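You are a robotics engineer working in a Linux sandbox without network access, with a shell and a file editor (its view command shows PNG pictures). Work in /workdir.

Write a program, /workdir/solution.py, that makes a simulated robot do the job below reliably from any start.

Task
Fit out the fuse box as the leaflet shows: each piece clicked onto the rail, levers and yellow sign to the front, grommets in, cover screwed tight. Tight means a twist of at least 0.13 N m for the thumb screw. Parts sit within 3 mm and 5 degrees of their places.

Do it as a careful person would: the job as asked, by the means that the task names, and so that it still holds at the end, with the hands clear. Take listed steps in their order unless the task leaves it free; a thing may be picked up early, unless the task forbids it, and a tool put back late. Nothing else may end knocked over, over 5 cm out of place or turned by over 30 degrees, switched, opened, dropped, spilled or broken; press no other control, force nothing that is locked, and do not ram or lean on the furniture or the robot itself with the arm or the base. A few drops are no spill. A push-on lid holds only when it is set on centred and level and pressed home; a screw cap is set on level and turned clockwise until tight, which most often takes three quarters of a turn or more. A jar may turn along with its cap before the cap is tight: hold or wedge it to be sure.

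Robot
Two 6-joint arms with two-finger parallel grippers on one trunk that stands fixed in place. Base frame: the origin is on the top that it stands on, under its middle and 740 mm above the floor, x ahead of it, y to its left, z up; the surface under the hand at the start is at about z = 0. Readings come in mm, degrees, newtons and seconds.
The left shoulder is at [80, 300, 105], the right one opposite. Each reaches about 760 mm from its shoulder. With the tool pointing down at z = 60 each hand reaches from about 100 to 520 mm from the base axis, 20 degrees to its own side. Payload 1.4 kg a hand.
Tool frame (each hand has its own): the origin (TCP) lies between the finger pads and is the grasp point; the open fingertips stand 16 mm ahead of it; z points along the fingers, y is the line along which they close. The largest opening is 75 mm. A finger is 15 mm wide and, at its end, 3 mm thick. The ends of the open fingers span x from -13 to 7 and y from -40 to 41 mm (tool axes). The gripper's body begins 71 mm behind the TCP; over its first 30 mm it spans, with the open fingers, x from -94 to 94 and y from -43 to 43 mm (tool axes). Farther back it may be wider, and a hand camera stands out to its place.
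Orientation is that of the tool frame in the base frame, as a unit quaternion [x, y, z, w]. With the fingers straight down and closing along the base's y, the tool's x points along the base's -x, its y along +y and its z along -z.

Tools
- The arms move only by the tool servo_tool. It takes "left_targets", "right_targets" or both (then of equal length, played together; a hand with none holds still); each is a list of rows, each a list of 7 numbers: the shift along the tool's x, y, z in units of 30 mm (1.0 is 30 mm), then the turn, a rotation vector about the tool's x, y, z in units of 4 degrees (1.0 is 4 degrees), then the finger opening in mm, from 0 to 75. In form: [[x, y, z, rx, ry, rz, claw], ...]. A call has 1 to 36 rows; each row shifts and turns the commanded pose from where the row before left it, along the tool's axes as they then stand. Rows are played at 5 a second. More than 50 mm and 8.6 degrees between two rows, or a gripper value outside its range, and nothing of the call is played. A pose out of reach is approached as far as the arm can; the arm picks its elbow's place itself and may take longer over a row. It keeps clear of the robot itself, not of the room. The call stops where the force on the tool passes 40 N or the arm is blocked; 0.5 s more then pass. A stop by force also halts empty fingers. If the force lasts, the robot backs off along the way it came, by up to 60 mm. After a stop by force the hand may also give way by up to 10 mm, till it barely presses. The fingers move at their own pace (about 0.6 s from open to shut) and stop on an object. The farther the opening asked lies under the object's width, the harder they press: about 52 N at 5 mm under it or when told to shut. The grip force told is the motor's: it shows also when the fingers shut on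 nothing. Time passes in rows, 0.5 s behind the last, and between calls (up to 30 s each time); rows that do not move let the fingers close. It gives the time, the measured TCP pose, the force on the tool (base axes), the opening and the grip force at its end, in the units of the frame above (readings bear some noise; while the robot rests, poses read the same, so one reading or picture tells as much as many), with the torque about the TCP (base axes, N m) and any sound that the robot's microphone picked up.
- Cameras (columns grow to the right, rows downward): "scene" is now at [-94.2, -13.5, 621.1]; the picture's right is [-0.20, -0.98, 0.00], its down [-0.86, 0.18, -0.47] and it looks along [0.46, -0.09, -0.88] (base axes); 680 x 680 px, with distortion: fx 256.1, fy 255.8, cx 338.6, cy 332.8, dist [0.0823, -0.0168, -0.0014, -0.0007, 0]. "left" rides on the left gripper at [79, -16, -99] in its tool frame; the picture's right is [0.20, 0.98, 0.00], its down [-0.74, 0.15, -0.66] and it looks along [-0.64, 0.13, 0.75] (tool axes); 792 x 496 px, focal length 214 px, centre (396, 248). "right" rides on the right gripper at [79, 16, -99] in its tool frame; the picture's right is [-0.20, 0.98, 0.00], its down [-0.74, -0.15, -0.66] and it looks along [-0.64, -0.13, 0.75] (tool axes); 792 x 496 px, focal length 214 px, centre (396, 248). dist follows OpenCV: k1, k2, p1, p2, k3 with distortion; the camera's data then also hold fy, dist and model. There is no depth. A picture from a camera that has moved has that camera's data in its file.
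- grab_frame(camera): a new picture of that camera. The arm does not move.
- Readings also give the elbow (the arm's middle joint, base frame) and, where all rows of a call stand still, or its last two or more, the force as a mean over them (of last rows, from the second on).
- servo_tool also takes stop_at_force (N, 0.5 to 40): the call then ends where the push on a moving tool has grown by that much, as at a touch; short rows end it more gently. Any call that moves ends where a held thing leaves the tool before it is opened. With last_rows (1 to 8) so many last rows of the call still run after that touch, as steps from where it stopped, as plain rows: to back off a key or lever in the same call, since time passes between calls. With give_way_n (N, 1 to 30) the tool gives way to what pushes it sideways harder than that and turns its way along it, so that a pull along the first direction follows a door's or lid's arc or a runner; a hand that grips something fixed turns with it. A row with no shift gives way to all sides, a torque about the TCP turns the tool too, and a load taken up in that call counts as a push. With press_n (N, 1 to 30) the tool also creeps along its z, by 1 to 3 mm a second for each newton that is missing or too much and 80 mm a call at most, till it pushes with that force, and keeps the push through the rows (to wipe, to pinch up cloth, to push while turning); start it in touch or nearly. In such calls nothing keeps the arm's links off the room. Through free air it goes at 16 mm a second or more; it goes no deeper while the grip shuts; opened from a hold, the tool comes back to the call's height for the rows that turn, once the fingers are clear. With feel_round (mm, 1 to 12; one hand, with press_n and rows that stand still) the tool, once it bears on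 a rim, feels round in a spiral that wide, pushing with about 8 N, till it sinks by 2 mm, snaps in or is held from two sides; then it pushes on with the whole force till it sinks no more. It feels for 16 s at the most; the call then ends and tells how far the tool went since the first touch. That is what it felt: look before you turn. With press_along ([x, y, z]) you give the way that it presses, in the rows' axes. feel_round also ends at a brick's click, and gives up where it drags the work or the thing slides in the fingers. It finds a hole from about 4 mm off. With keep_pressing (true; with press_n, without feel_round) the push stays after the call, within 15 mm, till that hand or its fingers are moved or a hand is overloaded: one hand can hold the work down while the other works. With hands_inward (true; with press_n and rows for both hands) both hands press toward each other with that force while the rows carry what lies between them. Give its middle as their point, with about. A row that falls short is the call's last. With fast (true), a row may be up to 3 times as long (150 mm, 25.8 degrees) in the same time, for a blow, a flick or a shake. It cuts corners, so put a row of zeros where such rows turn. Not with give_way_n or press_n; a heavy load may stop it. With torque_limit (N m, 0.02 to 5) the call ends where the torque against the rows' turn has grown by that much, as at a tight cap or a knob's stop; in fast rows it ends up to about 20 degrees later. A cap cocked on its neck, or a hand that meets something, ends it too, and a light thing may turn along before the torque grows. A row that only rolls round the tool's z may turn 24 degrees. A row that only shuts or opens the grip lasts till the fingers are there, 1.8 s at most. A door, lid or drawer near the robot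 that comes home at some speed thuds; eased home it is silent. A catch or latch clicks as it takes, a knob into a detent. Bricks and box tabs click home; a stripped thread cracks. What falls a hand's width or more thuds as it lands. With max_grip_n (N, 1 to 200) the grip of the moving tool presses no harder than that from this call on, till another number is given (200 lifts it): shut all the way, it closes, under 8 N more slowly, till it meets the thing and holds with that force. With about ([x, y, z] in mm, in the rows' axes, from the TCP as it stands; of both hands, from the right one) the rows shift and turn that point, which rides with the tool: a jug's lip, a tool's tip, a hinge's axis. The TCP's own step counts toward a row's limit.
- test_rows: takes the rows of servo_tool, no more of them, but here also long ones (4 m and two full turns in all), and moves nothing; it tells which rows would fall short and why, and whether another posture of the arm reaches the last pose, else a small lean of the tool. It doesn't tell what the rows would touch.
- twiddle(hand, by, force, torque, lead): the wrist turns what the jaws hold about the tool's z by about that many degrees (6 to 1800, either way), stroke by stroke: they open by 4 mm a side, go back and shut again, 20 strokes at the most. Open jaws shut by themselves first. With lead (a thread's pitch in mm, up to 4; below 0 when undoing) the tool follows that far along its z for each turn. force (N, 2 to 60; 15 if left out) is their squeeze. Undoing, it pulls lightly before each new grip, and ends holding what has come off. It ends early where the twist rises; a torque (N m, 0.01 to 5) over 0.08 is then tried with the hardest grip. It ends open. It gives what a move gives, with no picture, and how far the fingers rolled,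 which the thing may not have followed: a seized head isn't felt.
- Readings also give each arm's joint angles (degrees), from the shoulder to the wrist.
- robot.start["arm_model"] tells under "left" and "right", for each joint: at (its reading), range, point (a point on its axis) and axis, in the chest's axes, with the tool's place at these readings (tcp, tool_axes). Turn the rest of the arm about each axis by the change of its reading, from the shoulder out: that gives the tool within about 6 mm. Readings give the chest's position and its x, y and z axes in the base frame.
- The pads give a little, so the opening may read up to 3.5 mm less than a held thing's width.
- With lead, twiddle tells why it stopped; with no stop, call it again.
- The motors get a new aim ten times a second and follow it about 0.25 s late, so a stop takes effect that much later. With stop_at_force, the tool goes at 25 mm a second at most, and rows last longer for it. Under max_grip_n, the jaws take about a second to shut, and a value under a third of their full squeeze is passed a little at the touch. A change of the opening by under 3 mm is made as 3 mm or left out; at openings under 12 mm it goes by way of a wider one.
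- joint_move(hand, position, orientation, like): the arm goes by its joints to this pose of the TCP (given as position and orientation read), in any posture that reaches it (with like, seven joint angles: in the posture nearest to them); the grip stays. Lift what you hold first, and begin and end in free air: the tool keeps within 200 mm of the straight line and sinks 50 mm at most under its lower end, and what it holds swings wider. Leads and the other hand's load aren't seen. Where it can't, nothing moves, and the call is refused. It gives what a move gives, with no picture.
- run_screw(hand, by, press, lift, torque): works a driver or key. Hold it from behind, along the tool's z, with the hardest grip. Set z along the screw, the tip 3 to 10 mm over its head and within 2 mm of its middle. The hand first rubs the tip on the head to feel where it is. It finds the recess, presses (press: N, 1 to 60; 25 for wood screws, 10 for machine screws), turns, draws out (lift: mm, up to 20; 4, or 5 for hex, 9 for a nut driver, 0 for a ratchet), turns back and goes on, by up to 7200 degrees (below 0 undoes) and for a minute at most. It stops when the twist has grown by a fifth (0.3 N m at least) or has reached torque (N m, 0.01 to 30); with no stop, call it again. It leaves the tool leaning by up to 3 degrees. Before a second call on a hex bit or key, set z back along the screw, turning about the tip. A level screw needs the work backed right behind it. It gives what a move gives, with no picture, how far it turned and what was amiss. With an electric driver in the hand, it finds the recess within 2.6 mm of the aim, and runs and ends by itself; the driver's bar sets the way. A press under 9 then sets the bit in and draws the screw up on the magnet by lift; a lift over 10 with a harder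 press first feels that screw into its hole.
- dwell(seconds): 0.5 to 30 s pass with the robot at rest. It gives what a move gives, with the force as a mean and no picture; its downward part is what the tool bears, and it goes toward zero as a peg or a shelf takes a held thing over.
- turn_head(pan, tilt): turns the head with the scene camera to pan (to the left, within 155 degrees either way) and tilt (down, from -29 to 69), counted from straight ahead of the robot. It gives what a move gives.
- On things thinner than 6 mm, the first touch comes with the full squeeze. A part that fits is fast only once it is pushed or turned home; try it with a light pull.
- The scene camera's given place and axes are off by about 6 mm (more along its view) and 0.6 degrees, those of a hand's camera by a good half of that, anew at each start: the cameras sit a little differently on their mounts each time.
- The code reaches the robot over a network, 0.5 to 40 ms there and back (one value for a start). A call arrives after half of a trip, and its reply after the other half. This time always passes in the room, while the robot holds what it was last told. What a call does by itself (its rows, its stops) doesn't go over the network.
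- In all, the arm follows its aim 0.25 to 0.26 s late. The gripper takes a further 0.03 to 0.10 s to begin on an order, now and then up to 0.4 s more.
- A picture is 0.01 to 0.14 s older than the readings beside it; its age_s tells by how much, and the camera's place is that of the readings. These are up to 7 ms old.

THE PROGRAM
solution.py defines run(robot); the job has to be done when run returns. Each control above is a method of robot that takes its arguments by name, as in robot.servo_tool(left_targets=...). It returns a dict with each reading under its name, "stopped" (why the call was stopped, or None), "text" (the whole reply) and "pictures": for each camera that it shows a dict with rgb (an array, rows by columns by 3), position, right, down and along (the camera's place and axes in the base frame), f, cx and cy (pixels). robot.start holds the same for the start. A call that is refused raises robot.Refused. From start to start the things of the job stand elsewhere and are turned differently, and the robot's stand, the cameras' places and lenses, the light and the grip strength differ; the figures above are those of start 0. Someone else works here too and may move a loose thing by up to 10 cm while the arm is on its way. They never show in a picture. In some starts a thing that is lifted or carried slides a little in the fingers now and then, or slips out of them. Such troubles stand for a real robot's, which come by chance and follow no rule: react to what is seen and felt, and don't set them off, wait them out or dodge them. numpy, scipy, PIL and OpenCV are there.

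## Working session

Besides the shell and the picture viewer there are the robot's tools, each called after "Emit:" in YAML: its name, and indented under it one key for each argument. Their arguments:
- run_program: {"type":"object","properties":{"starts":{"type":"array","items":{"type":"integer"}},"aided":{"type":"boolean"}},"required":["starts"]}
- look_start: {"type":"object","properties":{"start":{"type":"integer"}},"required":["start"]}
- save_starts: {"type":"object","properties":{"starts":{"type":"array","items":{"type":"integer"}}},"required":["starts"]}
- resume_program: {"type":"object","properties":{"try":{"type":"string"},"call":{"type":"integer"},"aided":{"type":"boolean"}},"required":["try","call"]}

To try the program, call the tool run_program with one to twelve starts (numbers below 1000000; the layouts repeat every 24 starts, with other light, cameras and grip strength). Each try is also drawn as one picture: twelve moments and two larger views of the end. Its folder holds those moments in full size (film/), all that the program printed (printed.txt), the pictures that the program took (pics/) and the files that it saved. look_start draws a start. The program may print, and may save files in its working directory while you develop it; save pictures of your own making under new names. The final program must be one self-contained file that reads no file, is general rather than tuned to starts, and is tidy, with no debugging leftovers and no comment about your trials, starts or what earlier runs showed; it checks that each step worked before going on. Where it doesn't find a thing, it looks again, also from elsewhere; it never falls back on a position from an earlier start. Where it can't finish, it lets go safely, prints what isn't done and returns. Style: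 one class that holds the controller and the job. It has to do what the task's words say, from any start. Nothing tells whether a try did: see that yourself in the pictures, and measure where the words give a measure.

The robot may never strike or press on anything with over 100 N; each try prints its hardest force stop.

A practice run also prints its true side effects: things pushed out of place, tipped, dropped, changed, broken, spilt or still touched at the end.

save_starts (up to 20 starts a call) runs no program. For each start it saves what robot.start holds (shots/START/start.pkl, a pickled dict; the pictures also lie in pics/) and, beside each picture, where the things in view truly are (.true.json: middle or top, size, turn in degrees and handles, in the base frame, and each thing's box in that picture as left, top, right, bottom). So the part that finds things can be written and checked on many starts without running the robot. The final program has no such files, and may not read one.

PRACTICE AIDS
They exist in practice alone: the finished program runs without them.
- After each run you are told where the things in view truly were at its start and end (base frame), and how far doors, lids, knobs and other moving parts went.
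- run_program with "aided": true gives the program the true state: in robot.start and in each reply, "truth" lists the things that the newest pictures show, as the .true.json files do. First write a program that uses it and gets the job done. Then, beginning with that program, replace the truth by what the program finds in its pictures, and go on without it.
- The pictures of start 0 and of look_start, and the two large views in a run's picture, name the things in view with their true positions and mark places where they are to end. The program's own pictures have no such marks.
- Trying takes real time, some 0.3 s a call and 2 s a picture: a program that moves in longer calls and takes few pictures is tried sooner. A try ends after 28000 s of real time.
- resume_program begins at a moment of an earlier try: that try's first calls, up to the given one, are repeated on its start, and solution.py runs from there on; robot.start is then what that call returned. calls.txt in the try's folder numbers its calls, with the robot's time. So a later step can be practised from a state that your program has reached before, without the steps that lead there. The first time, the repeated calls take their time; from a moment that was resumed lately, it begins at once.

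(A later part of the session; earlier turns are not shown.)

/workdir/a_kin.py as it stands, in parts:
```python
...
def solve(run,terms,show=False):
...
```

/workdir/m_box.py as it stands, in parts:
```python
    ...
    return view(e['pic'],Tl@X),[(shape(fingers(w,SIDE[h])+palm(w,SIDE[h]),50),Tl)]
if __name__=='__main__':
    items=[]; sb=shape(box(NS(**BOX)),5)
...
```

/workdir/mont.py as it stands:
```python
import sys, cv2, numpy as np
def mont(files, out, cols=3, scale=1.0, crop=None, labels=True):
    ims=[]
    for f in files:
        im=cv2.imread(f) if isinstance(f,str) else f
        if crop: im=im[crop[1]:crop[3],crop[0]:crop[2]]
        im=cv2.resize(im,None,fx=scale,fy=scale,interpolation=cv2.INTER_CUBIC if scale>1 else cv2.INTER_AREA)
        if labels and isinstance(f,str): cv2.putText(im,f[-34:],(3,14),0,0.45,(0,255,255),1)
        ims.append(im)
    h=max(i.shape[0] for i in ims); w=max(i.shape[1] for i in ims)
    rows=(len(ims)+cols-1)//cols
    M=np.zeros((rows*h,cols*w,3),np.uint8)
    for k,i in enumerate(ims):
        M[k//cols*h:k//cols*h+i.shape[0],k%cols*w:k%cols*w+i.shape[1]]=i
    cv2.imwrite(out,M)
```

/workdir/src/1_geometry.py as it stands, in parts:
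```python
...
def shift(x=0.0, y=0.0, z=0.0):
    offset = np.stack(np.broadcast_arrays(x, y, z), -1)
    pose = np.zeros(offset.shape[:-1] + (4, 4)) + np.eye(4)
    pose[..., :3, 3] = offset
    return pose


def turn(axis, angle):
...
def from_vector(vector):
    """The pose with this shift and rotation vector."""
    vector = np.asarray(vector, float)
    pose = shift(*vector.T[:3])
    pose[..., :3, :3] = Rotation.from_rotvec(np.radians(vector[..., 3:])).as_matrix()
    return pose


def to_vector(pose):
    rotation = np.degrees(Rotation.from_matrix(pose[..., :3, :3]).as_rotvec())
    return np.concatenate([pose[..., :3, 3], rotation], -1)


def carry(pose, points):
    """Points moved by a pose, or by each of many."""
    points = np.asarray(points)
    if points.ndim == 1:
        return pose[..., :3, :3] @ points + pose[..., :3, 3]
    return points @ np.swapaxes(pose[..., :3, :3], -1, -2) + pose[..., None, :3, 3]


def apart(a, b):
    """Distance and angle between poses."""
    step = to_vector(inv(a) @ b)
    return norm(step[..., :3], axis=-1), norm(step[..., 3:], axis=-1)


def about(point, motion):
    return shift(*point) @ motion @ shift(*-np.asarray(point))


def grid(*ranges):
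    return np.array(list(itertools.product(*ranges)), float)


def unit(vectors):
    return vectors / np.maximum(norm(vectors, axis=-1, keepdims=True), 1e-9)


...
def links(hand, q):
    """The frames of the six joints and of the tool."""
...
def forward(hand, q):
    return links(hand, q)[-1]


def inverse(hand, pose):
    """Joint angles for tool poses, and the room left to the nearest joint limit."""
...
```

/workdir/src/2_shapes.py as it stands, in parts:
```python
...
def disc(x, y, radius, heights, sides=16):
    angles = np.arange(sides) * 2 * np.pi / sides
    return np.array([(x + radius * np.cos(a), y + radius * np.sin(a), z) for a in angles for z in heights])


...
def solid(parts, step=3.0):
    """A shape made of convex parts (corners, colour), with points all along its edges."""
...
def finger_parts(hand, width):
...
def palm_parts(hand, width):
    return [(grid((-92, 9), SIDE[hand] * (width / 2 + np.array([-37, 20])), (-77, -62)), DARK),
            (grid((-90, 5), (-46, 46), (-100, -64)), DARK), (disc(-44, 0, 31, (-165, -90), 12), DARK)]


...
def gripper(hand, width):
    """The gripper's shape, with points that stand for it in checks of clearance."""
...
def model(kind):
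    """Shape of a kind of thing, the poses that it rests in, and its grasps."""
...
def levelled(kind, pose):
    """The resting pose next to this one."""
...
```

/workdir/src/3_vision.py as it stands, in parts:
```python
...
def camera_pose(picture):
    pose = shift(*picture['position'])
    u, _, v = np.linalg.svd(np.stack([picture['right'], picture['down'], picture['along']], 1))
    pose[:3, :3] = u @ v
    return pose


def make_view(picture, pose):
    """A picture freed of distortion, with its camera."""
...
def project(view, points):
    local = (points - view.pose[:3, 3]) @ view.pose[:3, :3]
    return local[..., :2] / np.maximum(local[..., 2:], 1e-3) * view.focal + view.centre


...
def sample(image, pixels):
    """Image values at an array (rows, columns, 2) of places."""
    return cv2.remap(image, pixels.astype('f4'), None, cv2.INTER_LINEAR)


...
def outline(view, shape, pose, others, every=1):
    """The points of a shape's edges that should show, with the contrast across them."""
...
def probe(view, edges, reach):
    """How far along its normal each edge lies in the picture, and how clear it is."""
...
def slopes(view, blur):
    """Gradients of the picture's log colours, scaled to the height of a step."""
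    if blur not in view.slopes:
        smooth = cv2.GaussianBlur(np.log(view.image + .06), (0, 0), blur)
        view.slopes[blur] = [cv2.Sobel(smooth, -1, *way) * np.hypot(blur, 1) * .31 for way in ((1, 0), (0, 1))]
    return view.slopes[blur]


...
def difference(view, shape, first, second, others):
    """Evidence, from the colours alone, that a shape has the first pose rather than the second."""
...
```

```bash
cd /workdir/src && cat > 4_class.py <<'E'
# ---------------------------------------------------------------- the job

CELL, CHART_CORNER, CHART_SIZE = 2.0, np.array([-500.0, -1100.0]), (750, 1100)
MARGINS = np.array([0, 2, 4, 6, 10, 16])
BACK = 40.0                     # how far a hand stands back from a grasp
ON_BENCH = (5, 5, 1.5, .6, .6, 4)
IN_HAND = (2, 2, .6, 1, 1, 3)
ORDER = ('red isolator', 'yellow trip switch', 'orange cooker trip', 'purple ring trip', 'blue heater trip',
         'black shed trip', 'green lighting trip', 'green lighting trip', 'blanking piece')


def cells(points):
    return np.clip((points[..., :2] - CHART_CORNER) / CELL + .5, 0, np.array(CHART_SIZE) - 1).astype(int)


def symmetries(kind, pose):
    """The poses in which a thing looks the same as in this one."""
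    if kind == SCREW and pose[2, 2] > .7:
        return pose @ turn(Z, np.arange(0, 360, 15))
    return pose @ np.array(MIRROR[:2 if kind in (GROMMET, 'blanking piece') else 1])


def opening_for(grasp):
    return min(75, round(grasp.width) + 20)


class FuseBoxFitter:
    """Drives the arms, keeps track of the things on the bench and does the job.

    A step that does not work out raises RuntimeError; the job then frees the hand,
    looks again and tries anew.
    """

    def __init__(self, robot):
        self.robot, self.reading = robot, robot.start
        self.random = np.random.default_rng(0)
        self.arms = {}
        for hand in SIDE:
            mount = inv(self.read_pose(hand)) @ camera_pose(robot.start['pictures'][hand])
            self.arms[hand] = Record(aim=None, opening=75, zero=np.zeros(6), given_mount=mount, mount=mount,
                                     fingers=None, sightings=[])
        self.hand = 'left'
        self.things, self.box = [], None
        self.held, self.grip = None, None
        self.bench = np.ones(CHART_SIZE, bool)
        self.heights = self.bulky = None

    # ------------------------------------------------------------ readings and moves

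    @property
    def arm(self):
        return self.arms[self.hand]

    @property
    def width(self):
        return self.reading[self.hand + '_width']

    def read_pose(self, hand):
        pose = shift(*self.reading[hand + '_position'])
        pose[:3, :3] = Rotation.from_quat(self.reading[hand + '_orientation']).as_matrix()
        return pose

    def motors(self):
        return inverse(self.hand, self.read_pose(self.hand))[0]

    def true_joints(self, motors):
        return motors + self.arm.zero + sag(self.hand, motors)

    def joints(self):
        return self.true_joints(self.motors())

    def tool(self):
        return forward(self.hand, self.joints())

    def aimed(self):
        """The joint angles last commanded."""
        return self.true_joints(self.motors() if self.arm.aim is None else self.arm.aim)

    def take_aim(self):
        """Makes the commanded pose known by a joint move to where the arm is. For free air."""
        pose = self.read_pose(self.hand)
        self.reading = self.robot.joint_move(hand=self.hand, position=pose[:3, 3].tolist(),
                                             orientation=Rotation.from_matrix(pose[:3, :3]).as_quat().tolist())
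        self.arm.aim, self.arm.exact = inverse(self.hand, pose)[0], True

    def play(self, path, **options):
        """One servo call through these joint angles, one row each. Tells why it stopped, if it did."""
        arm, path = self.arm, np.asarray(path)
        motors = path - arm.zero - sag(self.hand, path - arm.zero)
        poses = forward(self.hand, np.vstack([arm.aim, motors]))
        steps = to_vector(inv(poses[:-1]) @ poses[1:]) / (30, 30, 30, 4, 4, 4)
        rows = [[*step, arm.opening] for step in steps.tolist()]
        self.reading = self.robot.servo_tool(**{self.hand + '_targets': rows}, **options)
        arm.aim = motors[-1]
        if self.reading['stopped']:
            arm.aim, arm.exact = self.motors(), False
        return self.reading['stopped']

    def glide(self, corners, pace=1.0, **options):
        """Follows straight lines in joint space from the present aim, starting and ending gently."""
        corners = [self.aimed()] + list(corners)
        path = np.vstack([np.linspace(a, b, int(abs(b - a).max()) + 2) for a, b in zip(corners, corners[1:])])
        poses = forward(self.hand, path)
        way, angle = apart(poses[:-1], poses[1:])
        time = np.r_[0, np.cumsum(np.maximum(way / 42, angle / 8) / pace + 1e-9)]
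        calls = int(time[-1] // 30) + 1
        for start in np.arange(calls) * time[-1] / calls:
            length = time[-1] / calls
            count = int(np.ceil(length + min(3.0, 2 * np.sqrt(length))))
            speed = np.minimum(1, np.minimum(np.arange(count) + .7, count - np.arange(count) - .5) / 2.6)
            moments = start + length * np.cumsum(speed) / speed.sum()
            stopped = self.play(np.stack([np.interp(moments, time, angles) for angles in path.T], 1), **options)
            if stopped:
                raise RuntimeError('a move ended early: ' + stopped)

    def line(self, start, goal):
        """Joint angles along the straight way between two tool poses."""
        share = np.linspace(0, 1, int(max(apart(start, goal)) / 4) + 2)[1:, None]
        path, room = inverse(self.hand, start @ from_vector(share * to_vector(inv(start) @ goal)))
        if room.min() < 0:
            raise RuntimeError('a pose is out of reach')
        return path

    def move(self, goal, pace=.4, **options):
        self.glide(self.line(forward(self.hand, self.aimed()), goal), pace, **options)

    def nudge(self, offset, pace=.25, **options):
        self.move(shift(*offset) @ forward(self.hand, self.aimed()), pace, **options)

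    def settle(self, goal, tolerance=1.0, point=(0, 0, 0), tries=5):
        """Works against the joints' friction until a point that rides with the tool is at its goal."""
        wanted = inverse(self.hand, goal)[0]
        for attempt in range(tries):
            miss = carry(goal, point) - carry(self.tool(), point)
            lag = wanted - self.joints()
            if norm(miss) < tolerance and abs(lag).max() < .8:
                return
            if norm(miss) > 14:
                raise RuntimeError('the hand is held up')
            aim = self.aimed()
            if attempt == 0 or abs(lag).max() >= .8:
                step = .85 * lag
            else:
                step = inverse(self.hand, shift(*(.85 * miss)) @ forward(self.hand, aim))[0] - aim
            self.play([aim + step / 2, aim + step])

    def set_fingers(self, opening):
        self.arm.opening = opening
        self.play([self.aimed()] * 3)

    def relax(self):
        """Aims at where the hand is, so that it no longer pushes."""
        self.glide([self.joints()], .5)

    # ------------------------------------------------------------ keeping clear

    def add(self, kind, pose, shape=None):
        thing = Record(kind=kind, pose=pose, shape=shape or model(kind).shape, seated=False, facing=0.0,
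                       number=len(self.things) and self.things[-1].number + 1)
        self.things.append(thing)
        return thing

    def others(self, *skip):
        return [thing for thing in self.things if not any(thing is other for other in skip)]

    def robot_parts(self):
        """The mast, the arms' feet and the idle arm."""
        parts = [np.vstack([disc(0, 0, 40, (0, 700)), disc(-170, 0, 40, (0, 700))]), disc(0, 0, 55, (0, 25))]
        for hand, (x, y, _) in BASE.items():
            parts += [disc(x, y, 50, (0, 135)), grid((x - 38, x + 38), (y - 102, y + 102), (0, 12))]
            if hand != self.hand:
                places = [frame[:3, 3] for frame in links(hand, inverse(hand, self.read_pose(hand))[0])]
                parts += [np.vstack([disc(x, y, 70, (0, z + 60)) for x, y, z in pair])
                          for pair in zip(places[1:], places[2:])]
        return parts

    def chart(self, *skip):
        """Draws the heights of all that stands on the bench, widened by each of the margins."""
        parts = self.robot_parts() + [carry(thing.pose, part) for thing in self.others(self.held, *skip)
                                      for part in thing.shape.parts]
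        height = np.full(CHART_SIZE, -100, 'i2')
        for part in sorted(parts, key=lambda part: part[:, 2].max()):
            cv2.fillConvexPoly(height, cv2.convexHull(cells(part)[:, ::-1].astype('i4')), round(part[:, 2].max()))
        self.heights = np.stack([cv2.dilate(height, cv2.getStructuringElement(
            cv2.MORPH_ELLIPSE, (2 * round(margin / CELL) + 1,) * 2)) for margin in MARGINS], -1)
        self.bulky = cv2.dilate(height, np.ones((41, 41), 'u1'))

    def gaps(self, points):
        """Distances from points to what is charted, up to the widest margin."""
        cell = cells(points)
        above = points[..., 2:].astype('f4') - self.heights[cell[..., 0], cell[..., 1]]
        return np.minimum(np.maximum(above, np.r_[-99, MARGINS[:-1]].astype('f4')).min(-1), MARGINS[-1])

    def clearance(self, path, opening, load=None):
        """The least room round the arm, its hand and a load, at each of these joint angles."""
        skin = gripper(self.hand, opening).skin
        give = np.where(skin[:, 2] > -14, 2.5, 0)
        if load is not None:
            skin, give = np.vstack([skin, load]), np.r_[give, np.zeros(len(load))]
        rooms = []
        for part in np.array_split(path, len(path) // 400 + 1):
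            frames = links(self.hand, part)
            points = carry(frames[-1], skin)
            elbow, bend, wrist = (frames[k][:, :3, 3] for k in (2, 3, 4))
            limbs = np.concatenate([np.linspace(elbow, bend, 6, axis=1), wrist[:, None]], 1)
            cell = cells(limbs)
            rooms.append(np.min([(self.gaps(points) + give).min(1), (points[..., 2] + 2 * give).min(1),
                                 (limbs[..., 2] - 45 - np.maximum(self.bulky[cell[..., 0], cell[..., 1]], 0)).min(1)], 0))
        return np.concatenate(rooms)

    def room(self, path):
        """Clearance with the hand as it is."""
        load = carry(self.grip, model(self.held.kind).skin) if self.held else None
        return self.clearance(np.atleast_2d(path), round(max(self.width, self.arm.opening)), load)

    def column(self, pose, height):
        """Joint angles that lift the tool from a pose, leaning it outward only where it has to."""
        outward = unit((pose[:3, 3] - BASE[self.hand]) * (1, 1, 0))
        leans, pulls = grid(np.arange(0, 45, 1.5), (0, 8, 16, 30)).T
        path = [inverse(self.hand, pose)[0]]
        for rise in np.linspace(0, height, int(height / 10) + 2)[1:]:
            motion = from_vector(np.c_[-pulls[:, None] * outward + (0, 0, rise),
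                                       leans[:, None] * np.cross(outward, (0, 0, 1))])
            q, room = inverse(self.hand, about(pose[:3, 3], motion) @ pose)
            path.append(q[np.argmin(leans + pulls / 3 + 30 * np.maximum(3 - room, 0))])
        return np.array(path[1:])

    def route(self, start, goal):
        """Corners of a free way in joint space."""
        need = min(12, *self.room([start, goal])) - .6
        lift = np.eye(6)[1]
        trials = [[start - a * lift, goal - b * lift] for a, b in
                  sorted(itertools.product((0, 7, 15, 25, 40), repeat=2), key=sum)]
        for _ in range(150):
            via = (start + goal) / 2 + self.random.normal((0, -25, 5, -10, 0, 0), (25, 18, 25, 25, 25, 35))
            trials.append([start - self.random.uniform(0, 25) * lift, via, goal - self.random.uniform(0, 25) * lift])
        for trial in trials:
            corners = [start, *np.clip(trial, LOWEST + 2, HIGHEST - 2), goal]
            path = np.vstack([np.linspace(a, b, int(abs(b - a).max() / 1.5) + 2) for a, b in zip(corners, corners[1:])])
            if all(self.room(path[::every]).min() >= need for every in (6, 1)):
                return corners[1:]
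        raise RuntimeError('no free way for the arm')

    def way_up(self, pose, room=11):
        """The part of the column over a pose that it takes to get into the clear."""
        path = np.vstack([inverse(self.hand, pose)[0], self.column(pose, 130)])
        rooms = self.room(path)
        return path[:np.argmax(rooms >= min(room, rooms.max())) + 1]

    def travel(self, goal, pace=1.0):
        """Takes the hand to a pose by a free way, coming down on it where the room is tight."""
        self.chart()
        if not self.arm.exact:
            self.glide(self.way_up(self.tool()), .5)
            self.take_aim()
        up, down = self.way_up(forward(self.hand, self.aimed())), self.way_up(goal)[::-1]
        corners = [*up, *self.route(up[-1], down[0])]
        if len(down) > 2:
            self.glide(corners, pace)
            self.glide(down, .4)
        else:
            self.glide([*corners, *down], pace)
        if apart(self.tool(), goal)[0] > 14:
            self.arm.exact = False
            raise RuntimeError('the hand did not arrive')

    # ------------------------------------------------------------ looking

    def look(self):
        """A view from the working hand."""
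        arm = self.arm
        picture = self.robot.grab_frame(camera=self.hand)['pictures'][self.hand]
        motors = inverse(self.hand, camera_pose(picture) @ inv(arm.given_mount))[0]
        tool = forward(self.hand, self.true_joints(motors))
        view = make_view(picture, tool @ arm.mount)
        view.motors, view.tool, view.own = motors, tool, [(gripper(self.hand, round(self.width)), tool)]
        if self.held:
            self.held.pose = tool @ self.grip
        return view

    def around(self, view, *skip):
        return view.own + [(thing.shape, thing.pose) for thing in self.others(*skip) if thing.kind != UNKNOWN]

    def find_fingers(self):
        """Finds how the hand's camera really sits, from where it sees the fingers."""
        arm, views = self.arm, []
        for opening in (30, 75):
            self.set_fingers(opening)
            view = self.look()
            view.pose = shift(z=1000) @ arm.given_mount
            views.append((view, solid(finger_parts(self.hand, self.width), 2),
                          solid(palm_parts(self.hand, self.width), 50)))
        home, steps = shift(z=1000), np.arange(-10, 10.1, 1.25)
        offsets, merit = grid(steps, steps, steps), 0
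        for view, fingers, palm in views:
            edges = outline(view, fingers, home, [(palm, home)], 2)
            pixels = project(view, carry(home, edges.points) + offsets[:, None])
            across = sum(sample(slope.mean(2), pixels) * normal for slope, normal in zip(slopes(view, 1.5), edges.normals.T))
            merit = merit + np.clip(across * np.sign(edges.contrast.sum(1)), 0, .5).sum(1)
        start = home @ shift(*offsets[merit.argmax()])
        fits = [fit(view, fingers, home, [(palm, start)], (8, 8, 8, .2, .2, .2), start=start, reaches=(3, 2, 2))
                for view, fingers, palm in views]
        offset = np.linalg.solve(sum(found.information for found in fits),
                                 sum(found.information @ to_vector(inv(home) @ found.pose) for found in fits))
        arm.fingers = arm.mount = inv(from_vector(offset)) @ arm.given_mount

    def calibrate(self):
        """Fits the joints' zeros, the camera's seat and the box's place to all sightings of the box."""
        arm, start = self.arm, self.box.pose
        motors, seen, pivots, weights = (np.array(column) for column in zip(*arm.sightings))
        sagging = motors + sag(self.hand, motors)
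        known = any(other.sightings for other in self.arms.values() if other is not arm)
        spread = np.r_[[.8, 1.2, 1.2, 2, 2, 2], [.6, .6, .6, .25, .25, .25], [.3, .3, .05] if known else [12, 12, 3]]

        def unpack(values):
            return values[:6], from_vector(values[6:12]) @ arm.fingers, start @ shift(*values[12:14]) @ turn(Z, values[14])

        def misses(values):
            zero, mount, box = unpack(values)
            miss = to_vector(inv(forward(self.hand, sagging + zero) @ mount @ seen) @ box @ pivots)
            return np.r_[(weights @ miss[..., None]).ravel(), values / spread]

        values = np.r_[arm.zero, to_vector(arm.mount @ inv(arm.fingers)), 0, 0, 0]
        values = least_squares(misses, values, loss='soft_l1', f_scale=1.5, x_scale=spread, max_nfev=25).x
        arm.zero, arm.mount, box = unpack(values)
        if not known:
            self.box.pose = box

    def sight_box(self, view, spread=(1.5, 1.5, 1.5, .4, .4, .4)):
        """Where the box is in a view. A good sighting is kept for calibration."""
        found = track(view, self.box.shape, self.box.pose, self.around(view, self.box), spread, self.box.pose)
        if found.support > .4 and found.count > 80:
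            data = found.information - np.diag(np.array(spread) ** -2.0) + 1e-6 * np.eye(6)
            doubt = 4 * inv(data) + np.diag([.35, .35, .35, .1, .1, .1]) ** 2
            self.arm.sightings.append((view.motors, inv(view.pose) @ found.pose @ found.pivot, found.pivot,
                                       np.linalg.cholesky(inv(doubt)).T))
        return found

    def vantages(self, points, distance, count=6000):
        """Joint angles from which the hand's camera might see points; with how well it sees each."""
        middle = points.mean(0) - BASE[self.hand]
        q = self.random.uniform((-55, -45, 35, 0, -55, -110), (55, 70, 150, 84, 55, 110), (count, 6))
        q[:, 0] = np.clip(q[:, 0] + np.degrees(np.arctan2(middle[1], middle[0])), LOWEST[0] + 5, HIGHEST[0] - 5)
        cameras = forward(self.hand, q) @ self.arm.mount
        local = carry(inv(cameras), points)
        u, v = np.moveaxis(local[..., :2] / np.maximum(local[..., 2:], 1), -1, 0)
        free = (abs(u) < 1.6) & (v > -1.03) & (v < np.interp(abs(u), (0, .6, 1.2), (-.22, -.2, .5)))
        steep = unit(cameras[:, None, :3, 3] - points)[..., 2]
        merit = free * np.clip(steep / .7, 0, 1) * np.minimum(distance / np.maximum(norm(local, axis=2), 1), 1)
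        self.chart()
        best = np.argsort(-merit.sum(1))[:1200]
        best = best[self.room(q[best]) >= MARGINS[-1]]
        best = best[self.room(q[best] + (0, 3, 0, 0, 0, 0)) >= MARGINS[-1]]
        return q[best], merit[best]

    def prepare(self, hand):
        """Puts a hand to work; the first time, calibrates it on the box."""
        self.hand = hand
        if self.arm.sightings:
            return
        corners = carry(self.box.pose, grid((-150, 0, 150), (-75, 75), (RIM,)))
        q, merit = self.vantages(corners, 300, 20000)
        q = q[merit.sum(1) >= min(.8 * merit.sum(1).max(), np.sort(merit.sum(1))[::-1][:150].min())]
        chosen = [q[0]]
        for _ in range(8):
            chosen.append(q[np.argmax(np.min([norm((q - other) * (1, 1, 1, 1.5, 1.5, .5), axis=1) for other in chosen], 0))])
        while chosen:
            goal = chosen.pop(np.argmin([abs(other - self.joints()).max() for other in chosen]))
            self.travel(forward(hand, goal))
            if self.arm.fingers is None:
                self.find_fingers()
            before = len(self.arm.sightings)
            self.sight_box(self.look(), (12, 12, 8, 3, 3, 3) if before < 3 else (5, 5, 4, 1.5, 1.5, 1.5))
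            if len(self.arm.sightings) > before:
                self.calibrate()
        if len(self.arm.sightings) < 3:
            raise RuntimeError('the hand camera does not find the box')

    def refresh(self, view, thing, spread=ON_BENCH):
        """Measures a thing on the bench anew. Tells whether it is still there."""
        found = track(view, thing.shape, levelled(thing.kind, thing.pose), self.around(view, thing), spread)
        if found.support < (.3 if thing.kind == SCREW else .45):
            return False
        thing.pose = found.pose
        self.check_facing(view, thing)
        return True

    def check_facing(self, view, thing):
        """Weighs which way round a lever or the cover's sign is."""
        if thing.kind == COVER or (thing.kind in CAPS and thing.kind != 'blanking piece'):
            other = thing.pose @ MIRROR[1]
            thing.facing += difference(view, thing.shape, thing.pose, other, self.around(view, thing))
            if thing.facing < 0:
                thing.pose, thing.facing = other, -thing.facing

    def measure_grip(self, view):
        """Finds how the held thing sits in the fingers."""
        thing = self.held
        found = track(view, thing.shape, thing.pose, self.around(view, thing), IN_HAND, view.tool @ turn(X, 90))
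        if found.support > .25:
            thing.pose, self.grip = found.pose, inv(view.tool) @ found.pose
        return found

    # ------------------------------------------------------------ planning

    def grasp_costs(self, poses, grasps):
        """For a thing in each of these poses, the cost of each grasp; infinite where it won't do."""
        tools = poses[:, None] @ np.array([grasp.pose for grasp in grasps])
        (q, slack), (back, back_slack) = (inverse(self.hand, tools @ shift(z=-way)) for way in (0, BACK))
        slack = np.minimum(slack, back_slack + 1)
        good = (slack > 3.5) & (tools[..., 2, 2] < -.3)
        room = np.zeros(good.shape)
        opening = max(opening_for(grasp) for grasp in grasps)
        room[good] = self.clearance(q[good], opening)
        for share in (.5, 1):
            good &= room > 4.5
            room[good] = np.minimum(room[good], self.clearance((q + share * (back - q))[good], opening) + 2)
        good &= room > 4.5
        cost = 10 / np.maximum(slack, 1) + 8 / np.maximum(room - 2, 1) + [grasp.cost for grasp in grasps]
        return np.where(good, cost, np.inf)

    def free_places(self, thing, count):
        """Resting poses for a thing on free spots of the bench."""
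        shape = model(thing.kind)
        rests = np.array([rest for rest in shape.rests if thing.kind != SCREW or rest[2, 2] < .7])
        angle, radius = self.random.uniform((-2.2, 170), (2.2, 440), (8 * count, 2)).T
        x, y, _ = BASE[self.hand]
        poses = (shift(x + radius * np.cos(angle), y + radius * np.sin(angle))
                 @ turn(Z, self.random.uniform(0, 360, len(angle))) @ rests[np.arange(len(angle)) % len(rests)])
        points = carry(poses, shape.skin)
        cell = cells(points)
        return poses[self.bench[cell[..., 0], cell[..., 1]].all(1) & (self.gaps(points).min(1) >= 10)][:count]

    def plan(self, thing, seat):
        """The next grasp on the cheapest way to a thing's seat, and where it takes the thing."""
        grasps = model(thing.kind).grasps
        starts, ends = symmetries(thing.kind, levelled(thing.kind, thing.pose)), symmetries(thing.kind, seat)
        self.chart(thing, *[other for other in self.things if other.seated and thing.kind in CAPS])
        last = self.grasp_costs(ends, grasps) + [0 if grasp.seats else np.inf for grasp in grasps]
        self.chart(thing)
        first = self.grasp_costs(starts, grasps)
        to_go, targets = last.min(0), ends[last.argmin(0)]
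        onward = np.zeros(len(grasps), bool)
        if (first.min(0) + to_go).min() > 12:
            places = self.free_places(thing, 600)
            costs = self.grasp_costs(places, grasps)
            way = norm(places[:, :2, 3] - thing.pose[:2, 3], axis=1) / 250
            for _ in range(3):
                via = costs + (8 + way + (costs + to_go).min(1))[:, None]
                better = via.min(0) < to_go
                to_go[better], targets[better] = via.min(0)[better], places[via.argmin(0)[better]]
                onward |= better
        start, k = np.unravel_index((first + to_go).argmin(), first.shape)
        return Record(cost=first[start, k] + to_go[k], hand=self.hand, grasp=grasps[k], start=starts[start],
                      target=targets[k], final=not onward[k])

    # ------------------------------------------------------------ handling

    def pick(self, thing, seat):
        """Goes to a thing, looks at it from close by, takes it and lifts it. Returns the plan that it follows."""
        for _ in range(4):
            step = self.plan(thing, seat)
            if not np.isfinite(step.cost):
                raise RuntimeError('no grasp for the ' + thing.kind)
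            self.arm.opening = opening_for(step.grasp)
            self.travel(step.start @ step.grasp.pose @ shift(z=-BACK))
            thing.pose = step.start
            if not self.refresh(self.look(), thing):
                raise RuntimeError('the %s is not where it was' % thing.kind)
            way, angle = apart(thing.pose, step.start)
            if way < 8 and (angle < 8 or thing.kind == SCREW):
                break
        else:
            raise RuntimeError('the %s does not stay put' % thing.kind)
        goal = thing.pose @ step.grasp.pose
        self.move(goal @ shift(z=-6))
        self.settle(goal @ shift(z=-6), 1.5, tries=2)
        self.move(goal)
        self.settle(goal, 1.0, tries=2)
        tool = self.tool()
        self.set_fingers(0)
        if not step.grasp.width - 5 < self.width < step.grasp.width + 2:
            raise RuntimeError('the grasp of the %s missed' % thing.kind)
        self.held, self.grip = thing, inv(tool) @ thing.pose
        self.grip = self.squared(self.grip, step.grasp)
        self.glide(self.column(self.tool(), 25), .3)
        return step

    @staticmethod
    def squared(grip, grasp):
        """A grip after the fingers have centred the thing and squared it up."""
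        change = to_vector(grip @ grasp.pose)
        return from_vector(change * (1, 0, 1, 0, 1, 0)) @ inv(grasp.pose)

    def let_go(self, room=20):
        """Opens the fingers and draws the hand back."""
        thing = self.held
        thing.pose, self.held = self.tool() @ self.grip, None
        self.set_fingers(min(75, round(self.width + room)))
        start = forward(self.hand, self.aimed())
        path, slack = inverse(self.hand, start @ shift(z=-np.linspace(5, BACK, 8)))
        self.glide(path[slack > 0], .35)

    def set_down(self, pose):
        """Sets the held thing on the bench in a resting pose."""
        thing = self.held
        self.travel(shift(z=22) @ pose @ inv(self.grip), .8)
        self.measure_grip(self.look())
        goal = pose @ inv(self.grip)
        self.move(shift(z=5) @ goal)
        self.settle(shift(z=5) @ goal, 2, tries=2)
        self.nudge((0, 0, -9))
        self.relax()
        self.let_go()
        if not self.refresh(self.look(), thing):
            raise RuntimeError('the %s did not stay as it was set down' % thing.kind)

    def fetch(self, thing, seat):
        """Gets a thing into the hand with a grasp that can seat it. Returns the seat's pose for that grasp."""
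        for _ in range(6):
            step = self.pick(thing, self.box.pose @ seat)
            if step.final:
                return inv(self.box.pose) @ step.target
            self.set_down(step.target)
        raise RuntimeError('no way to bring the %s to its place' % thing.kind)

    def hold_at(self, place, tolerance=.5, looks=2):
        """Holds the thing at a pose in the box's frame, going by the camera. Returns the box's pose as seen."""
        box = self.box.pose
        for _ in range(looks):
            view = self.look()
            self.measure_grip(view)
            found = self.sight_box(view)
            if found.support > .3:
                box = found.pose
            goal = box @ place @ inv(self.grip)
            self.move(goal)
            self.settle(goal, tolerance, self.grip[:3, 3])
        return box
E
cd /workdir && cat > build.sh <<'E'
#!/bin/bash
cd /workdir && cat src/1_*.py src/2_*.py src/3_*.py src/4_*.py src/5_*.py > core.py 2>/dev/null
E
chmod +x build.sh; touch src/5_job.py; ./build.sh
cat > harness.py <<'E'
import os
os.environ['OPENBLAS_NUM_THREADS']='1'
import sys,time,pickle,re,json,glob,traceback
import core
from core import *
cv2.setNumThreads(1)
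np.set_printoptions(precision=1,suppress=True,linewidth=220)
KIND={'isolator':ORDER[0],'trip switch':ORDER[1],'cooker trip':ORDER[2],'ring trip':ORDER[3],'heater trip':ORDER[4],'shed trip':ORDER[5],'lighting trip':ORDER[6],'blanking piece':ORDER[8],'cable grommet':GROMMET,'fuse box cover':COVER,'thumb screw':SCREW,'leaflet':LEAFLET}
def true_pose(t):
    k=KIND[t['name']]; m=model(k); mid=m.shape.middle
    if k==LEAFLET: return shift(*t['centre'][:2])@turn(Z,t['yaw'])
    R=turn(Z,t['yaw'])
    if t['tilt']>45: R=R@turn(Y,90)@turn(Z,180) if k in CAPS else R@turn(Y,90)
    return shift(*t['centre'])@R@shift(*-mid)
def fmt(M):
    return '%s ypr%s'%(M[:3,3],Rotation.from_matrix(M[:3,:3]).as_euler('ZYX',degrees=True) if abs(M[2,0])<.8 else np.array([np.degrees(np.arctan2(M[1,2],M[0,2])),M[2,0]*90]))
class Spy:
    """counts calls, prints sounds and stops"""
    def __init__(s,robot): s.r=robot; s.start=robot.start; s.Refused=robot.Refused; s.n=0; s.pics=0; s.truth=None; s.clock=robot.start['clock']
    def __getattr__(s,name):
        f=getattr(s.r,name)
        def g(**kw):
            r=f(**kw); s.n+=1; s.clock=r.get('clock',s.clock)
            if name=='grab_frame': s.truth=r.get('truth'); s.pics+=1
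            for l in r['text'].split('\n'):
                if re.search('sound|heard|microph|fell short|falls short',l) and 'none' not in l: print('   [%d] %s'%(s.n,l[:300]))
            if r.get('stopped'): print('   [%d] STOP %s'%(s.n,r['stopped'][:300]))
            return r
        return g
class Dev(FuseBoxFitter):
    def __init__(s,robot):
        super().__init__(Spy(robot)); s.t0=time.time(); s.k=0; os.makedirs('log',exist_ok=True)
    def say(s,*a): print('%d t%.0f'%(s.robot.n,s.robot.clock),*a,flush=True)
    def record(s,view,cam):
        view.k=s.k=s.k+1
        cv2.imwrite('log/%03d.png'%view.k,(view.image[:,:,::-1]*255).round().astype('u1'))
        view.meta=dict(cam=cam,pose=view.pose,focal=view.focal,centre=view.centre,tool=getattr(view,'tool',None),width=s.width,hand=s.hand,truth=s.robot.truth,call=s.robot.n,
            things=[(t.kind,t.pose,t.seated) for t in s.things if t.kind!=UNKNOWN],held=s.held and s.held.kind,fits=[])
        s.dump(view)
    def dump(s,view): pickle.dump(view.meta,open('log/%03d.pkl'%view.k,'wb'))
    def note(s,view,kind,pose): view.meta['fits'].append((kind,pose)); s.dump(view)
    def look(s):
        v=super().look(); s.record(v,s.hand); return v
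    def truly(s,thing):
        c=carry(thing.pose,thing.shape.middle); T=[t for t in s.robot.truth or [] if KIND[t['name']]==thing.kind]
        if not T: return ''
        t=min(T,key=lambda t:norm(t['centre']-c)); return 'TRUE %s y%d t%d err %s'%(t['centre'],t['yaw'],t['tilt'],c-t['centre'])
    def sight_box(s,view,*a):
        f=super().sight_box(view,*a); s.note(view,BOX,f.pose); s.say('#%d box %.2f n%d'%(view.k,f.support,f.count),to_vector(inv(s.box.pose)@f.pose)); return f
    def refresh(s,view,thing,*a):
        p=thing.pose; ok=super().refresh(view,thing,*a); s.note(view,thing.kind,thing.pose)
        s.say('#%d see'%view.k,thing.kind,ok,'%.2f'%core.LAST.support,'moved',to_vector(inv(p)@thing.pose),'facing %.1f'%thing.facing,s.truly(thing)); return ok
    def measure_grip(s,view):
        g=s.grip; f=super().measure_grip(view); s.note(view,s.held.kind,f.pose); s.say('#%d grip %.2f n%d'%(view.k,f.support,f.count),to_vector(s.grip@inv(g)),'w',s.width); return f
    def plan(s,thing,*a):
        t=time.time(); p=super().plan(thing,*a); s.say('plan',thing.kind,p.hand,'cost %.1f'%p.cost,'lean',p.grasp.lean,'w',p.grasp.width,'final' if p.final else fmt(p.target),'%.1fs'%(time.time()-t)); return p
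    def state(s,tag,box=None,seat=None):
        r=s.reading; h=s.hand; e=''
        if s.held: e=to_vector(inv((s.box.pose if box is None else box)@(np.eye(4) if seat is None else seat))@s.tool()@s.grip)
        s.say(tag,e,'lag',(forward(h,s.aimed())-s.tool())[:3,3],'F',r[h+'_ft_force'],'w',s.width)
    def checkpoint(s,name):
        d={k:v for k,v in s.__dict__.items() if k not in('robot','reading','heights','bulky','t0')}
        pickle.dump(d,open('state_%s.pkl'%name,'wb')); s.say('CHECKPOINT',name,'call',s.robot.n)
    def restore(s,path):
        s.__dict__.update(pickle.load(open(path,'rb')))
        for t in s.things:
            if t.kind!=UNKNOWN: t.shape=model(t.kind).shape
    def cheat(s,start,box):
        """coarse map from the saved truth"""
        seen={}
        for c in ('scene','left','right'):
            for t in json.load(open('/workdir/shots/%d/pics/000_%s.true.json'%(start%24,c)))['things']: seen[tuple(t['centre'])]=t
        s.box=s.add(BOX,box)
        for t in seen.values(): s.add(KIND[t['name']],true_pose(t))
        s.add(HOLDER,box@shift(440,-60))
        s.bench[:cells(np.array([-20,0.]))[0]]=False
_track=core.track
def track(*a,**k):
    core.LAST=_track(*a,**k); return core.LAST
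core.track=track
E
cat > ov.py <<'E'
"""overlay viewer: ov.py RUN[:start] k,k,k [crop|auto] """
import sys,pickle,glob
from core import *
from mont import mont
def folder(run):
    a=str(run).split(':'); return glob.glob('/workdir/runs/%03d_*%s'%(int(a[0]),'start'+a[1] if len(a)>1 else ''))[0]
def load(run,k):
    f=folder(run); m=pickle.load(open(f+'/log/%03d.pkl'%k,'rb')); im=cv2.imread(f+'/log/%03d.png'%k)[:,:,::-1].astype('f4')/255
    v=Record(image=np.ascontiguousarray(im),pose=m['pose'],focal=m['focal'],centre=m['centre'],size=np.array(im.shape[1::-1]),slopes={},tool=m['tool'],meta=m,k=k)
    v.own=[(gripper(m['hand'],round(m['width'])),m['tool'])] if m['tool'] is not None else []
    return v
def bodies(v,skip=None):
    T=list(v.meta['things'])
    if skip is not None:
        c=[i for i,t in enumerate(T) if t[0]==skip[0]]
        if c: T.pop(min(c,key=lambda i:norm(T[i][1][:3,3]-skip[1][:3,3])))
    return v.own+[(model(k).shape,p) for k,p,_ in T]
def draw(v,fits=None,crop=None,size=(860,540),gamma=.75,label=''):
    fits=v.meta['fits'] if fits is None else fits; P=[]
    for k,p in fits:
        e=outline(v,model(k).shape,p,bodies(v,(k,p)))
        if len(e.points):
            o,w=probe(v,e,2); P.append((e.pixels,(w>.3)&(abs(o)<.8),k))
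    if crop=='auto' and P:
        u=min(P,key=lambda p:model(p[2]).shape.radius)[0]; c=(u.min(0)+u.max(0))/2; h=np.maximum((u.max(0)-u.min(0))/2+25,(64,40)); crop=(*np.maximum(c-h,0).astype(int),*np.minimum(c+h,v.size).astype(int))
    elif crop in(None,'auto'): crop=(0,0,*v.size)
    x0,y0,x1,y1=crop; s=min(size[0]/(x1-x0),size[1]/(y1-y0))
    z=(np.clip(cv2.resize(v.image[y0:y1,x0:x1,::-1],None,fx=s,fy=s,interpolation=cv2.INTER_CUBIC),0,1)**gamma*255).astype('u1')
    for u,g,_ in P:
        for p,ok in zip(u,g): cv2.circle(z,tuple((((p-(x0,y0)+.5)*s-.5)*16).astype(int).tolist()),14,(0,255,0) if ok else (0,0,255),-1,cv2.LINE_AA,4)
    cv2.putText(z,'%d %s'%(v.k,label),(3,16),0,.6,(0,255,255),2); return z
if __name__=='__main__':
    ks=[int(k) for k in sys.argv[2].split(',')]; crop=sys.argv[3] if len(sys.argv)>3 else None
    if crop and ',' in crop: crop=tuple(map(int,crop.split(',')))
    cols=2 if len(ks)<5 else 3
    mont([draw(load(sys.argv[1],k),crop=crop,size=(800,500) if cols==2 else (560,350),fits=[] if len(sys.argv)>4 else None) for k in ks],'v/a.png',min(cols,len(ks)))
E
cat > solution.py <<'E'
import sys
sys.path.insert(0,'/workdir')
from harness import *
def run(robot):
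    s=Dev(robot); start=int(os.getcwd().split('start')[-1])
    s.cheat(start,shift(280,350)@turn(Z,-90))
    for h in ('right','left'):
        s.hand=h; s.take_aim(); s.glide([np.array([0 if h=='left' else -80,-45,120,50,0,0.])])
    s.prepare('left'); s.say('zero',s.arm.zero,fmt(s.box.pose),to_vector(s.arm.mount@inv(s.arm.fingers)))
    s.checkpoint('cal')
    x=99
    for kind in ORDER[:3]:
        w=36 if kind in WIDE else 18; seat=shift(x-w/2,0,RAIL_TOP-4); x-=w
        t=[t for t in s.things if t.kind==kind and not t.seated][0]
        seat=s.fetch(t,seat)
        s.travel(s.box.pose@shift(-14,0,22)@seat@inv(s.grip),.7)
        s.checkpoint('hover%d'%x)
        box=s.hold_at(shift(-3,0,10)@seat,1,1); s.state('hover',box,seat)
        box=s.hold_at(shift(0,0,7)@seat,.5,1); s.state('over',box,seat)
        for k in range(12):
            s.nudge((0,0,-4)); s.state('down',box,seat)
        s.relax(); s.state('relaxed',box,seat)
        s.let_go(12); t.seated=True; v=s.look(); s.say(s.truly(t))
    s.say('real',time.time()-s.t0)
E
python - <<'E'
import pickle
from harness import *
for k in range(24):
    st=pickle.load(open('shots/%d/start.pkl'%k,'rb'))
    class R: start=st
    f=FuseBoxFitter(R); o=[]
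    for h in SIDE: f.hand=h; o.append(f.motors())
    if k in(0,1,5,10): print(k,*o)
print(st['pictures']['left']['right'],st['pictures']['left']['position'])
for t in json.load(open('shots/13/pics/000_scene.true.json'))['things']:
    if t['tilt']>45 and 'screw' in t['name']: print(t)
E
```

```text
0 [-0.4  4.1 99.4 77.  -0.3  0.4] [-58.8   1.4 103.6  74.5  -0.8  58.8]
1 [-0.3 25.3 75.7 80.  -0.3  0.3] [ 0.3 25.8 73.8 82.   0.2 -0.5]
5 [-0.3 25.  75.7 80.7 -0.2  0.4] [ 0.4 25.9 73.7 81.9  0.2 -0.5]
10 [-0.4 25.2 74.3 81.  -0.2  0.4] [ 0.4 25.8 73.6 82.   0.2 -0.6]
[-0.2  1.  -0. ] [319.7 281.2 216.7]
{'name': 'thumb screw', 'centre': [190.0, -102.0, 10.0], 'size': [19.0, 19.0, 31.0], 'yaw': 58.0, 'tilt': 91, 'foot_top_z': [0.0, 19.0], 'box': [458, 397, 472, 413]}
```

Emit:
run_program:
  starts: [3]
  aided: true

```text
start 3: the program crashed; ended at 149 s after 102 calls; force stops 0; side effects: none; picture: runs/010_start3/film.png
truly, at the start (base frame, mm): cable grommet middle [335.0, -82.0, 13.0], turned -92.0 degrees; cable grommet middle [295.0, -104.0, 13.0], turned -104.0 degrees; fuse box cover middle [230.0, 88.0, 10.0], turned -17.0 degrees; isolator middle [224.0, 823.0, 18.0], turned -111.0 degrees; trip switch middle [79.0, 514.0, 18.0], turned 18.0 degrees; cooker trip middle [251.0, 706.0, 9.0], turned 125.0 degrees; ring trip middle [217.0, 591.0, 9.0], turned 57.0 degrees; heater trip middle [134.0, 758.0, 9.0], turned 6.0 degrees; shed trip middle [343.0, 619.0, 9.0], turned -176.0 degrees; lighting trip middle [461.0, 690.0, 9.0], turned -113.0 degrees; lighting trip middle [410.0, 837.0, 9.0], turned -54.0 degrees; blanking piece middle [414.0, 511.0, 9.0], turned -119.0 degrees; thumb screw middle [220.0, -63.0, 19.0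], turned -90.0 degrees; thumb screw middle [220.0, -117.0, 19.0], turned -90.0 degrees; leaflet middle [579.0, 400.0, 133.0], turned -90.0 degrees
truly, at the end (base frame, mm): cable grommet middle [335.0, -82.0, 13.0], turned -92.0 degrees; cable grommet middle [295.0, -104.0, 13.0], turned -104.0 degrees; fuse box cover middle [230.0, 88.0, 10.0], turned -17.0 degrees; isolator middle [285.0, 269.0, 55.0], turned -90.0 degrees; trip switch middle [45.0, 575.0, 18.0], turned -14.0 degrees; ring trip middle [217.0, 591.0, 9.0], turned 57.0 degrees; heater trip middle [134.0, 758.0, 9.0], turned 6.0 degrees; shed trip middle [343.0, 619.0, 9.0], turned -176.0 degrees; lighting trip middle [461.0, 690.0, 9.0], turned -113.0 degrees; blanking piece middle [414.0, 511.0, 9.0], turned -119.0 degrees; thumb screw middle [220.0, -63.0, 19.0], turned -90.0 degrees; thumb screw middle [220.0, -117.0, 19.0], turned -90.0 degrees
1  2.1 -0.4  0.1  0.1] lag [1.1 0.6 0.1] F [-0.1, -0.3, -0.5] w 44.8
70 t105 down [-0.   1.2  0.4 -0.4  0.2  0. ] lag [ 1.   0.9 -2.2] F [0.1, 0.0, 1.2] w 44.8
71 t106 down [-0.2  1.5  0.2 -0.4  0.2  0. ] lag [ 0.8  0.6 -6. ] F [0.9, -0.9, 5.8] w 44.8
72 t107 down [-1.   1.4 -0.2 -0.2  0.3  0. ] lag [ 1.   0.  -9.6] F [1.5, -1.3, 8.2] w 44.8
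73 t108 down [-1.4  1.5 -0.4  0.   0.6 -0.2] lag [  1.1  -0.1 -13.4] F [1.6, -2.9, 11.9] w 44.8
74 t108 down [-1.3  1.5 -0.6  0.4  0.7 -0.4] lag [  1.5   0.1 -17.2] F [-0.5, -3.0, 14.4] w 44.8
75 t109 down [-1.5  1.3 -0.9  0.7  0.5 -0.4] lag [  2.   -0.3 -20.9] F [-1.3, -4.9, 17.5] w 44.8
76 t110 down [-1.3  1.3 -1.4  0.8  0.6 -0.4] lag [  2.1   0.  -24.4] F [-1.6, -3.5, 20.2] w 44.8
   [77] heard: snap
77 t111 down [-1.2  0.7 -2.6  0.4  0.7 -0.6] lag [  2.3   0.2 -27.2] F [2.6, -5.7, 25.2] w 44.8
78 t112 down [-1.5  0.3 -3.   0.3  0.7 -0.6] lag [  2.5   0.  -30.8] F [1.7, -7.8, 27.6] w 44.8
79 t113 down [-1.6  0.5 -3.3  0.3  0.7 -0.6] lag [  2.3  -0.1 -34.5] F [2.8, -8.8, 32.7] w 44.8
80 t115 relaxed [-1.   1.6 -0.6  0.6  0.6 -0.7] lag [-0.8  0.4 -2.7] F [3.2, -2.3, 2.0] w 44.8
83 t118 TRUE [285.0, 269.0, 55.0] y-90 t0 err [-0.   0.1 -3. ]
83 t118 plan yellow trip switch left cost 26.6 lean -90 w 45 [ 11.5 583.4  17.7] ypr[-14.7  90. ] 1.3s
85 t124 #19 see yellow trip switch True 0.99 moved [ 3.2 -0.7 -0.3 -0.7 -0.6  0.4] facing 1.9 TRUE [79.0, 514.0, 18.0] y18 t90 err [-0.4  0.2  2.5]
93 t133 #20 grip 0.96 n238 [-0.   0.3  0.3 -0.4  0.1  0.4] w 44.4
100 t141 #21 see yellow trip switch True 1.00 moved [ 0.3  0.8 -0.   0.  -0.3 -0.1] facing 3.6 TRUE [45.0, 575.0, 18.0] y-14 t90 err [ 0.  -0.8  3.5]
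100 t141 plan yellow trip switch left cost 15.1 lean -50 w 45 [ 22.1 542.2   0. ] ypr[-20.5   0.    0. ] 1.4s
102 t148 #22 see yellow trip switch False 0.24 moved [ 0. -0.  0.  0.  0.  0.] facing 3.6 TRUE [45.0, 575.0, 18.0] y-14 t90 err [ 0.  -0.8 -0.3]
Traceback (most recent call last):
  File "solution.py", line 15, in run
    seat=s.fetch(t,seat)
  File "/workdir/core.py", line 1111, in fetch
    step = self.pick(thing, self.box.pose @ seat)
  File "/workdir/core.py", line 1059, in pick
    raise RuntimeError('the %s is not where it was' % thing.kind)
RuntimeError: the yellow trip switch is not where it was
```

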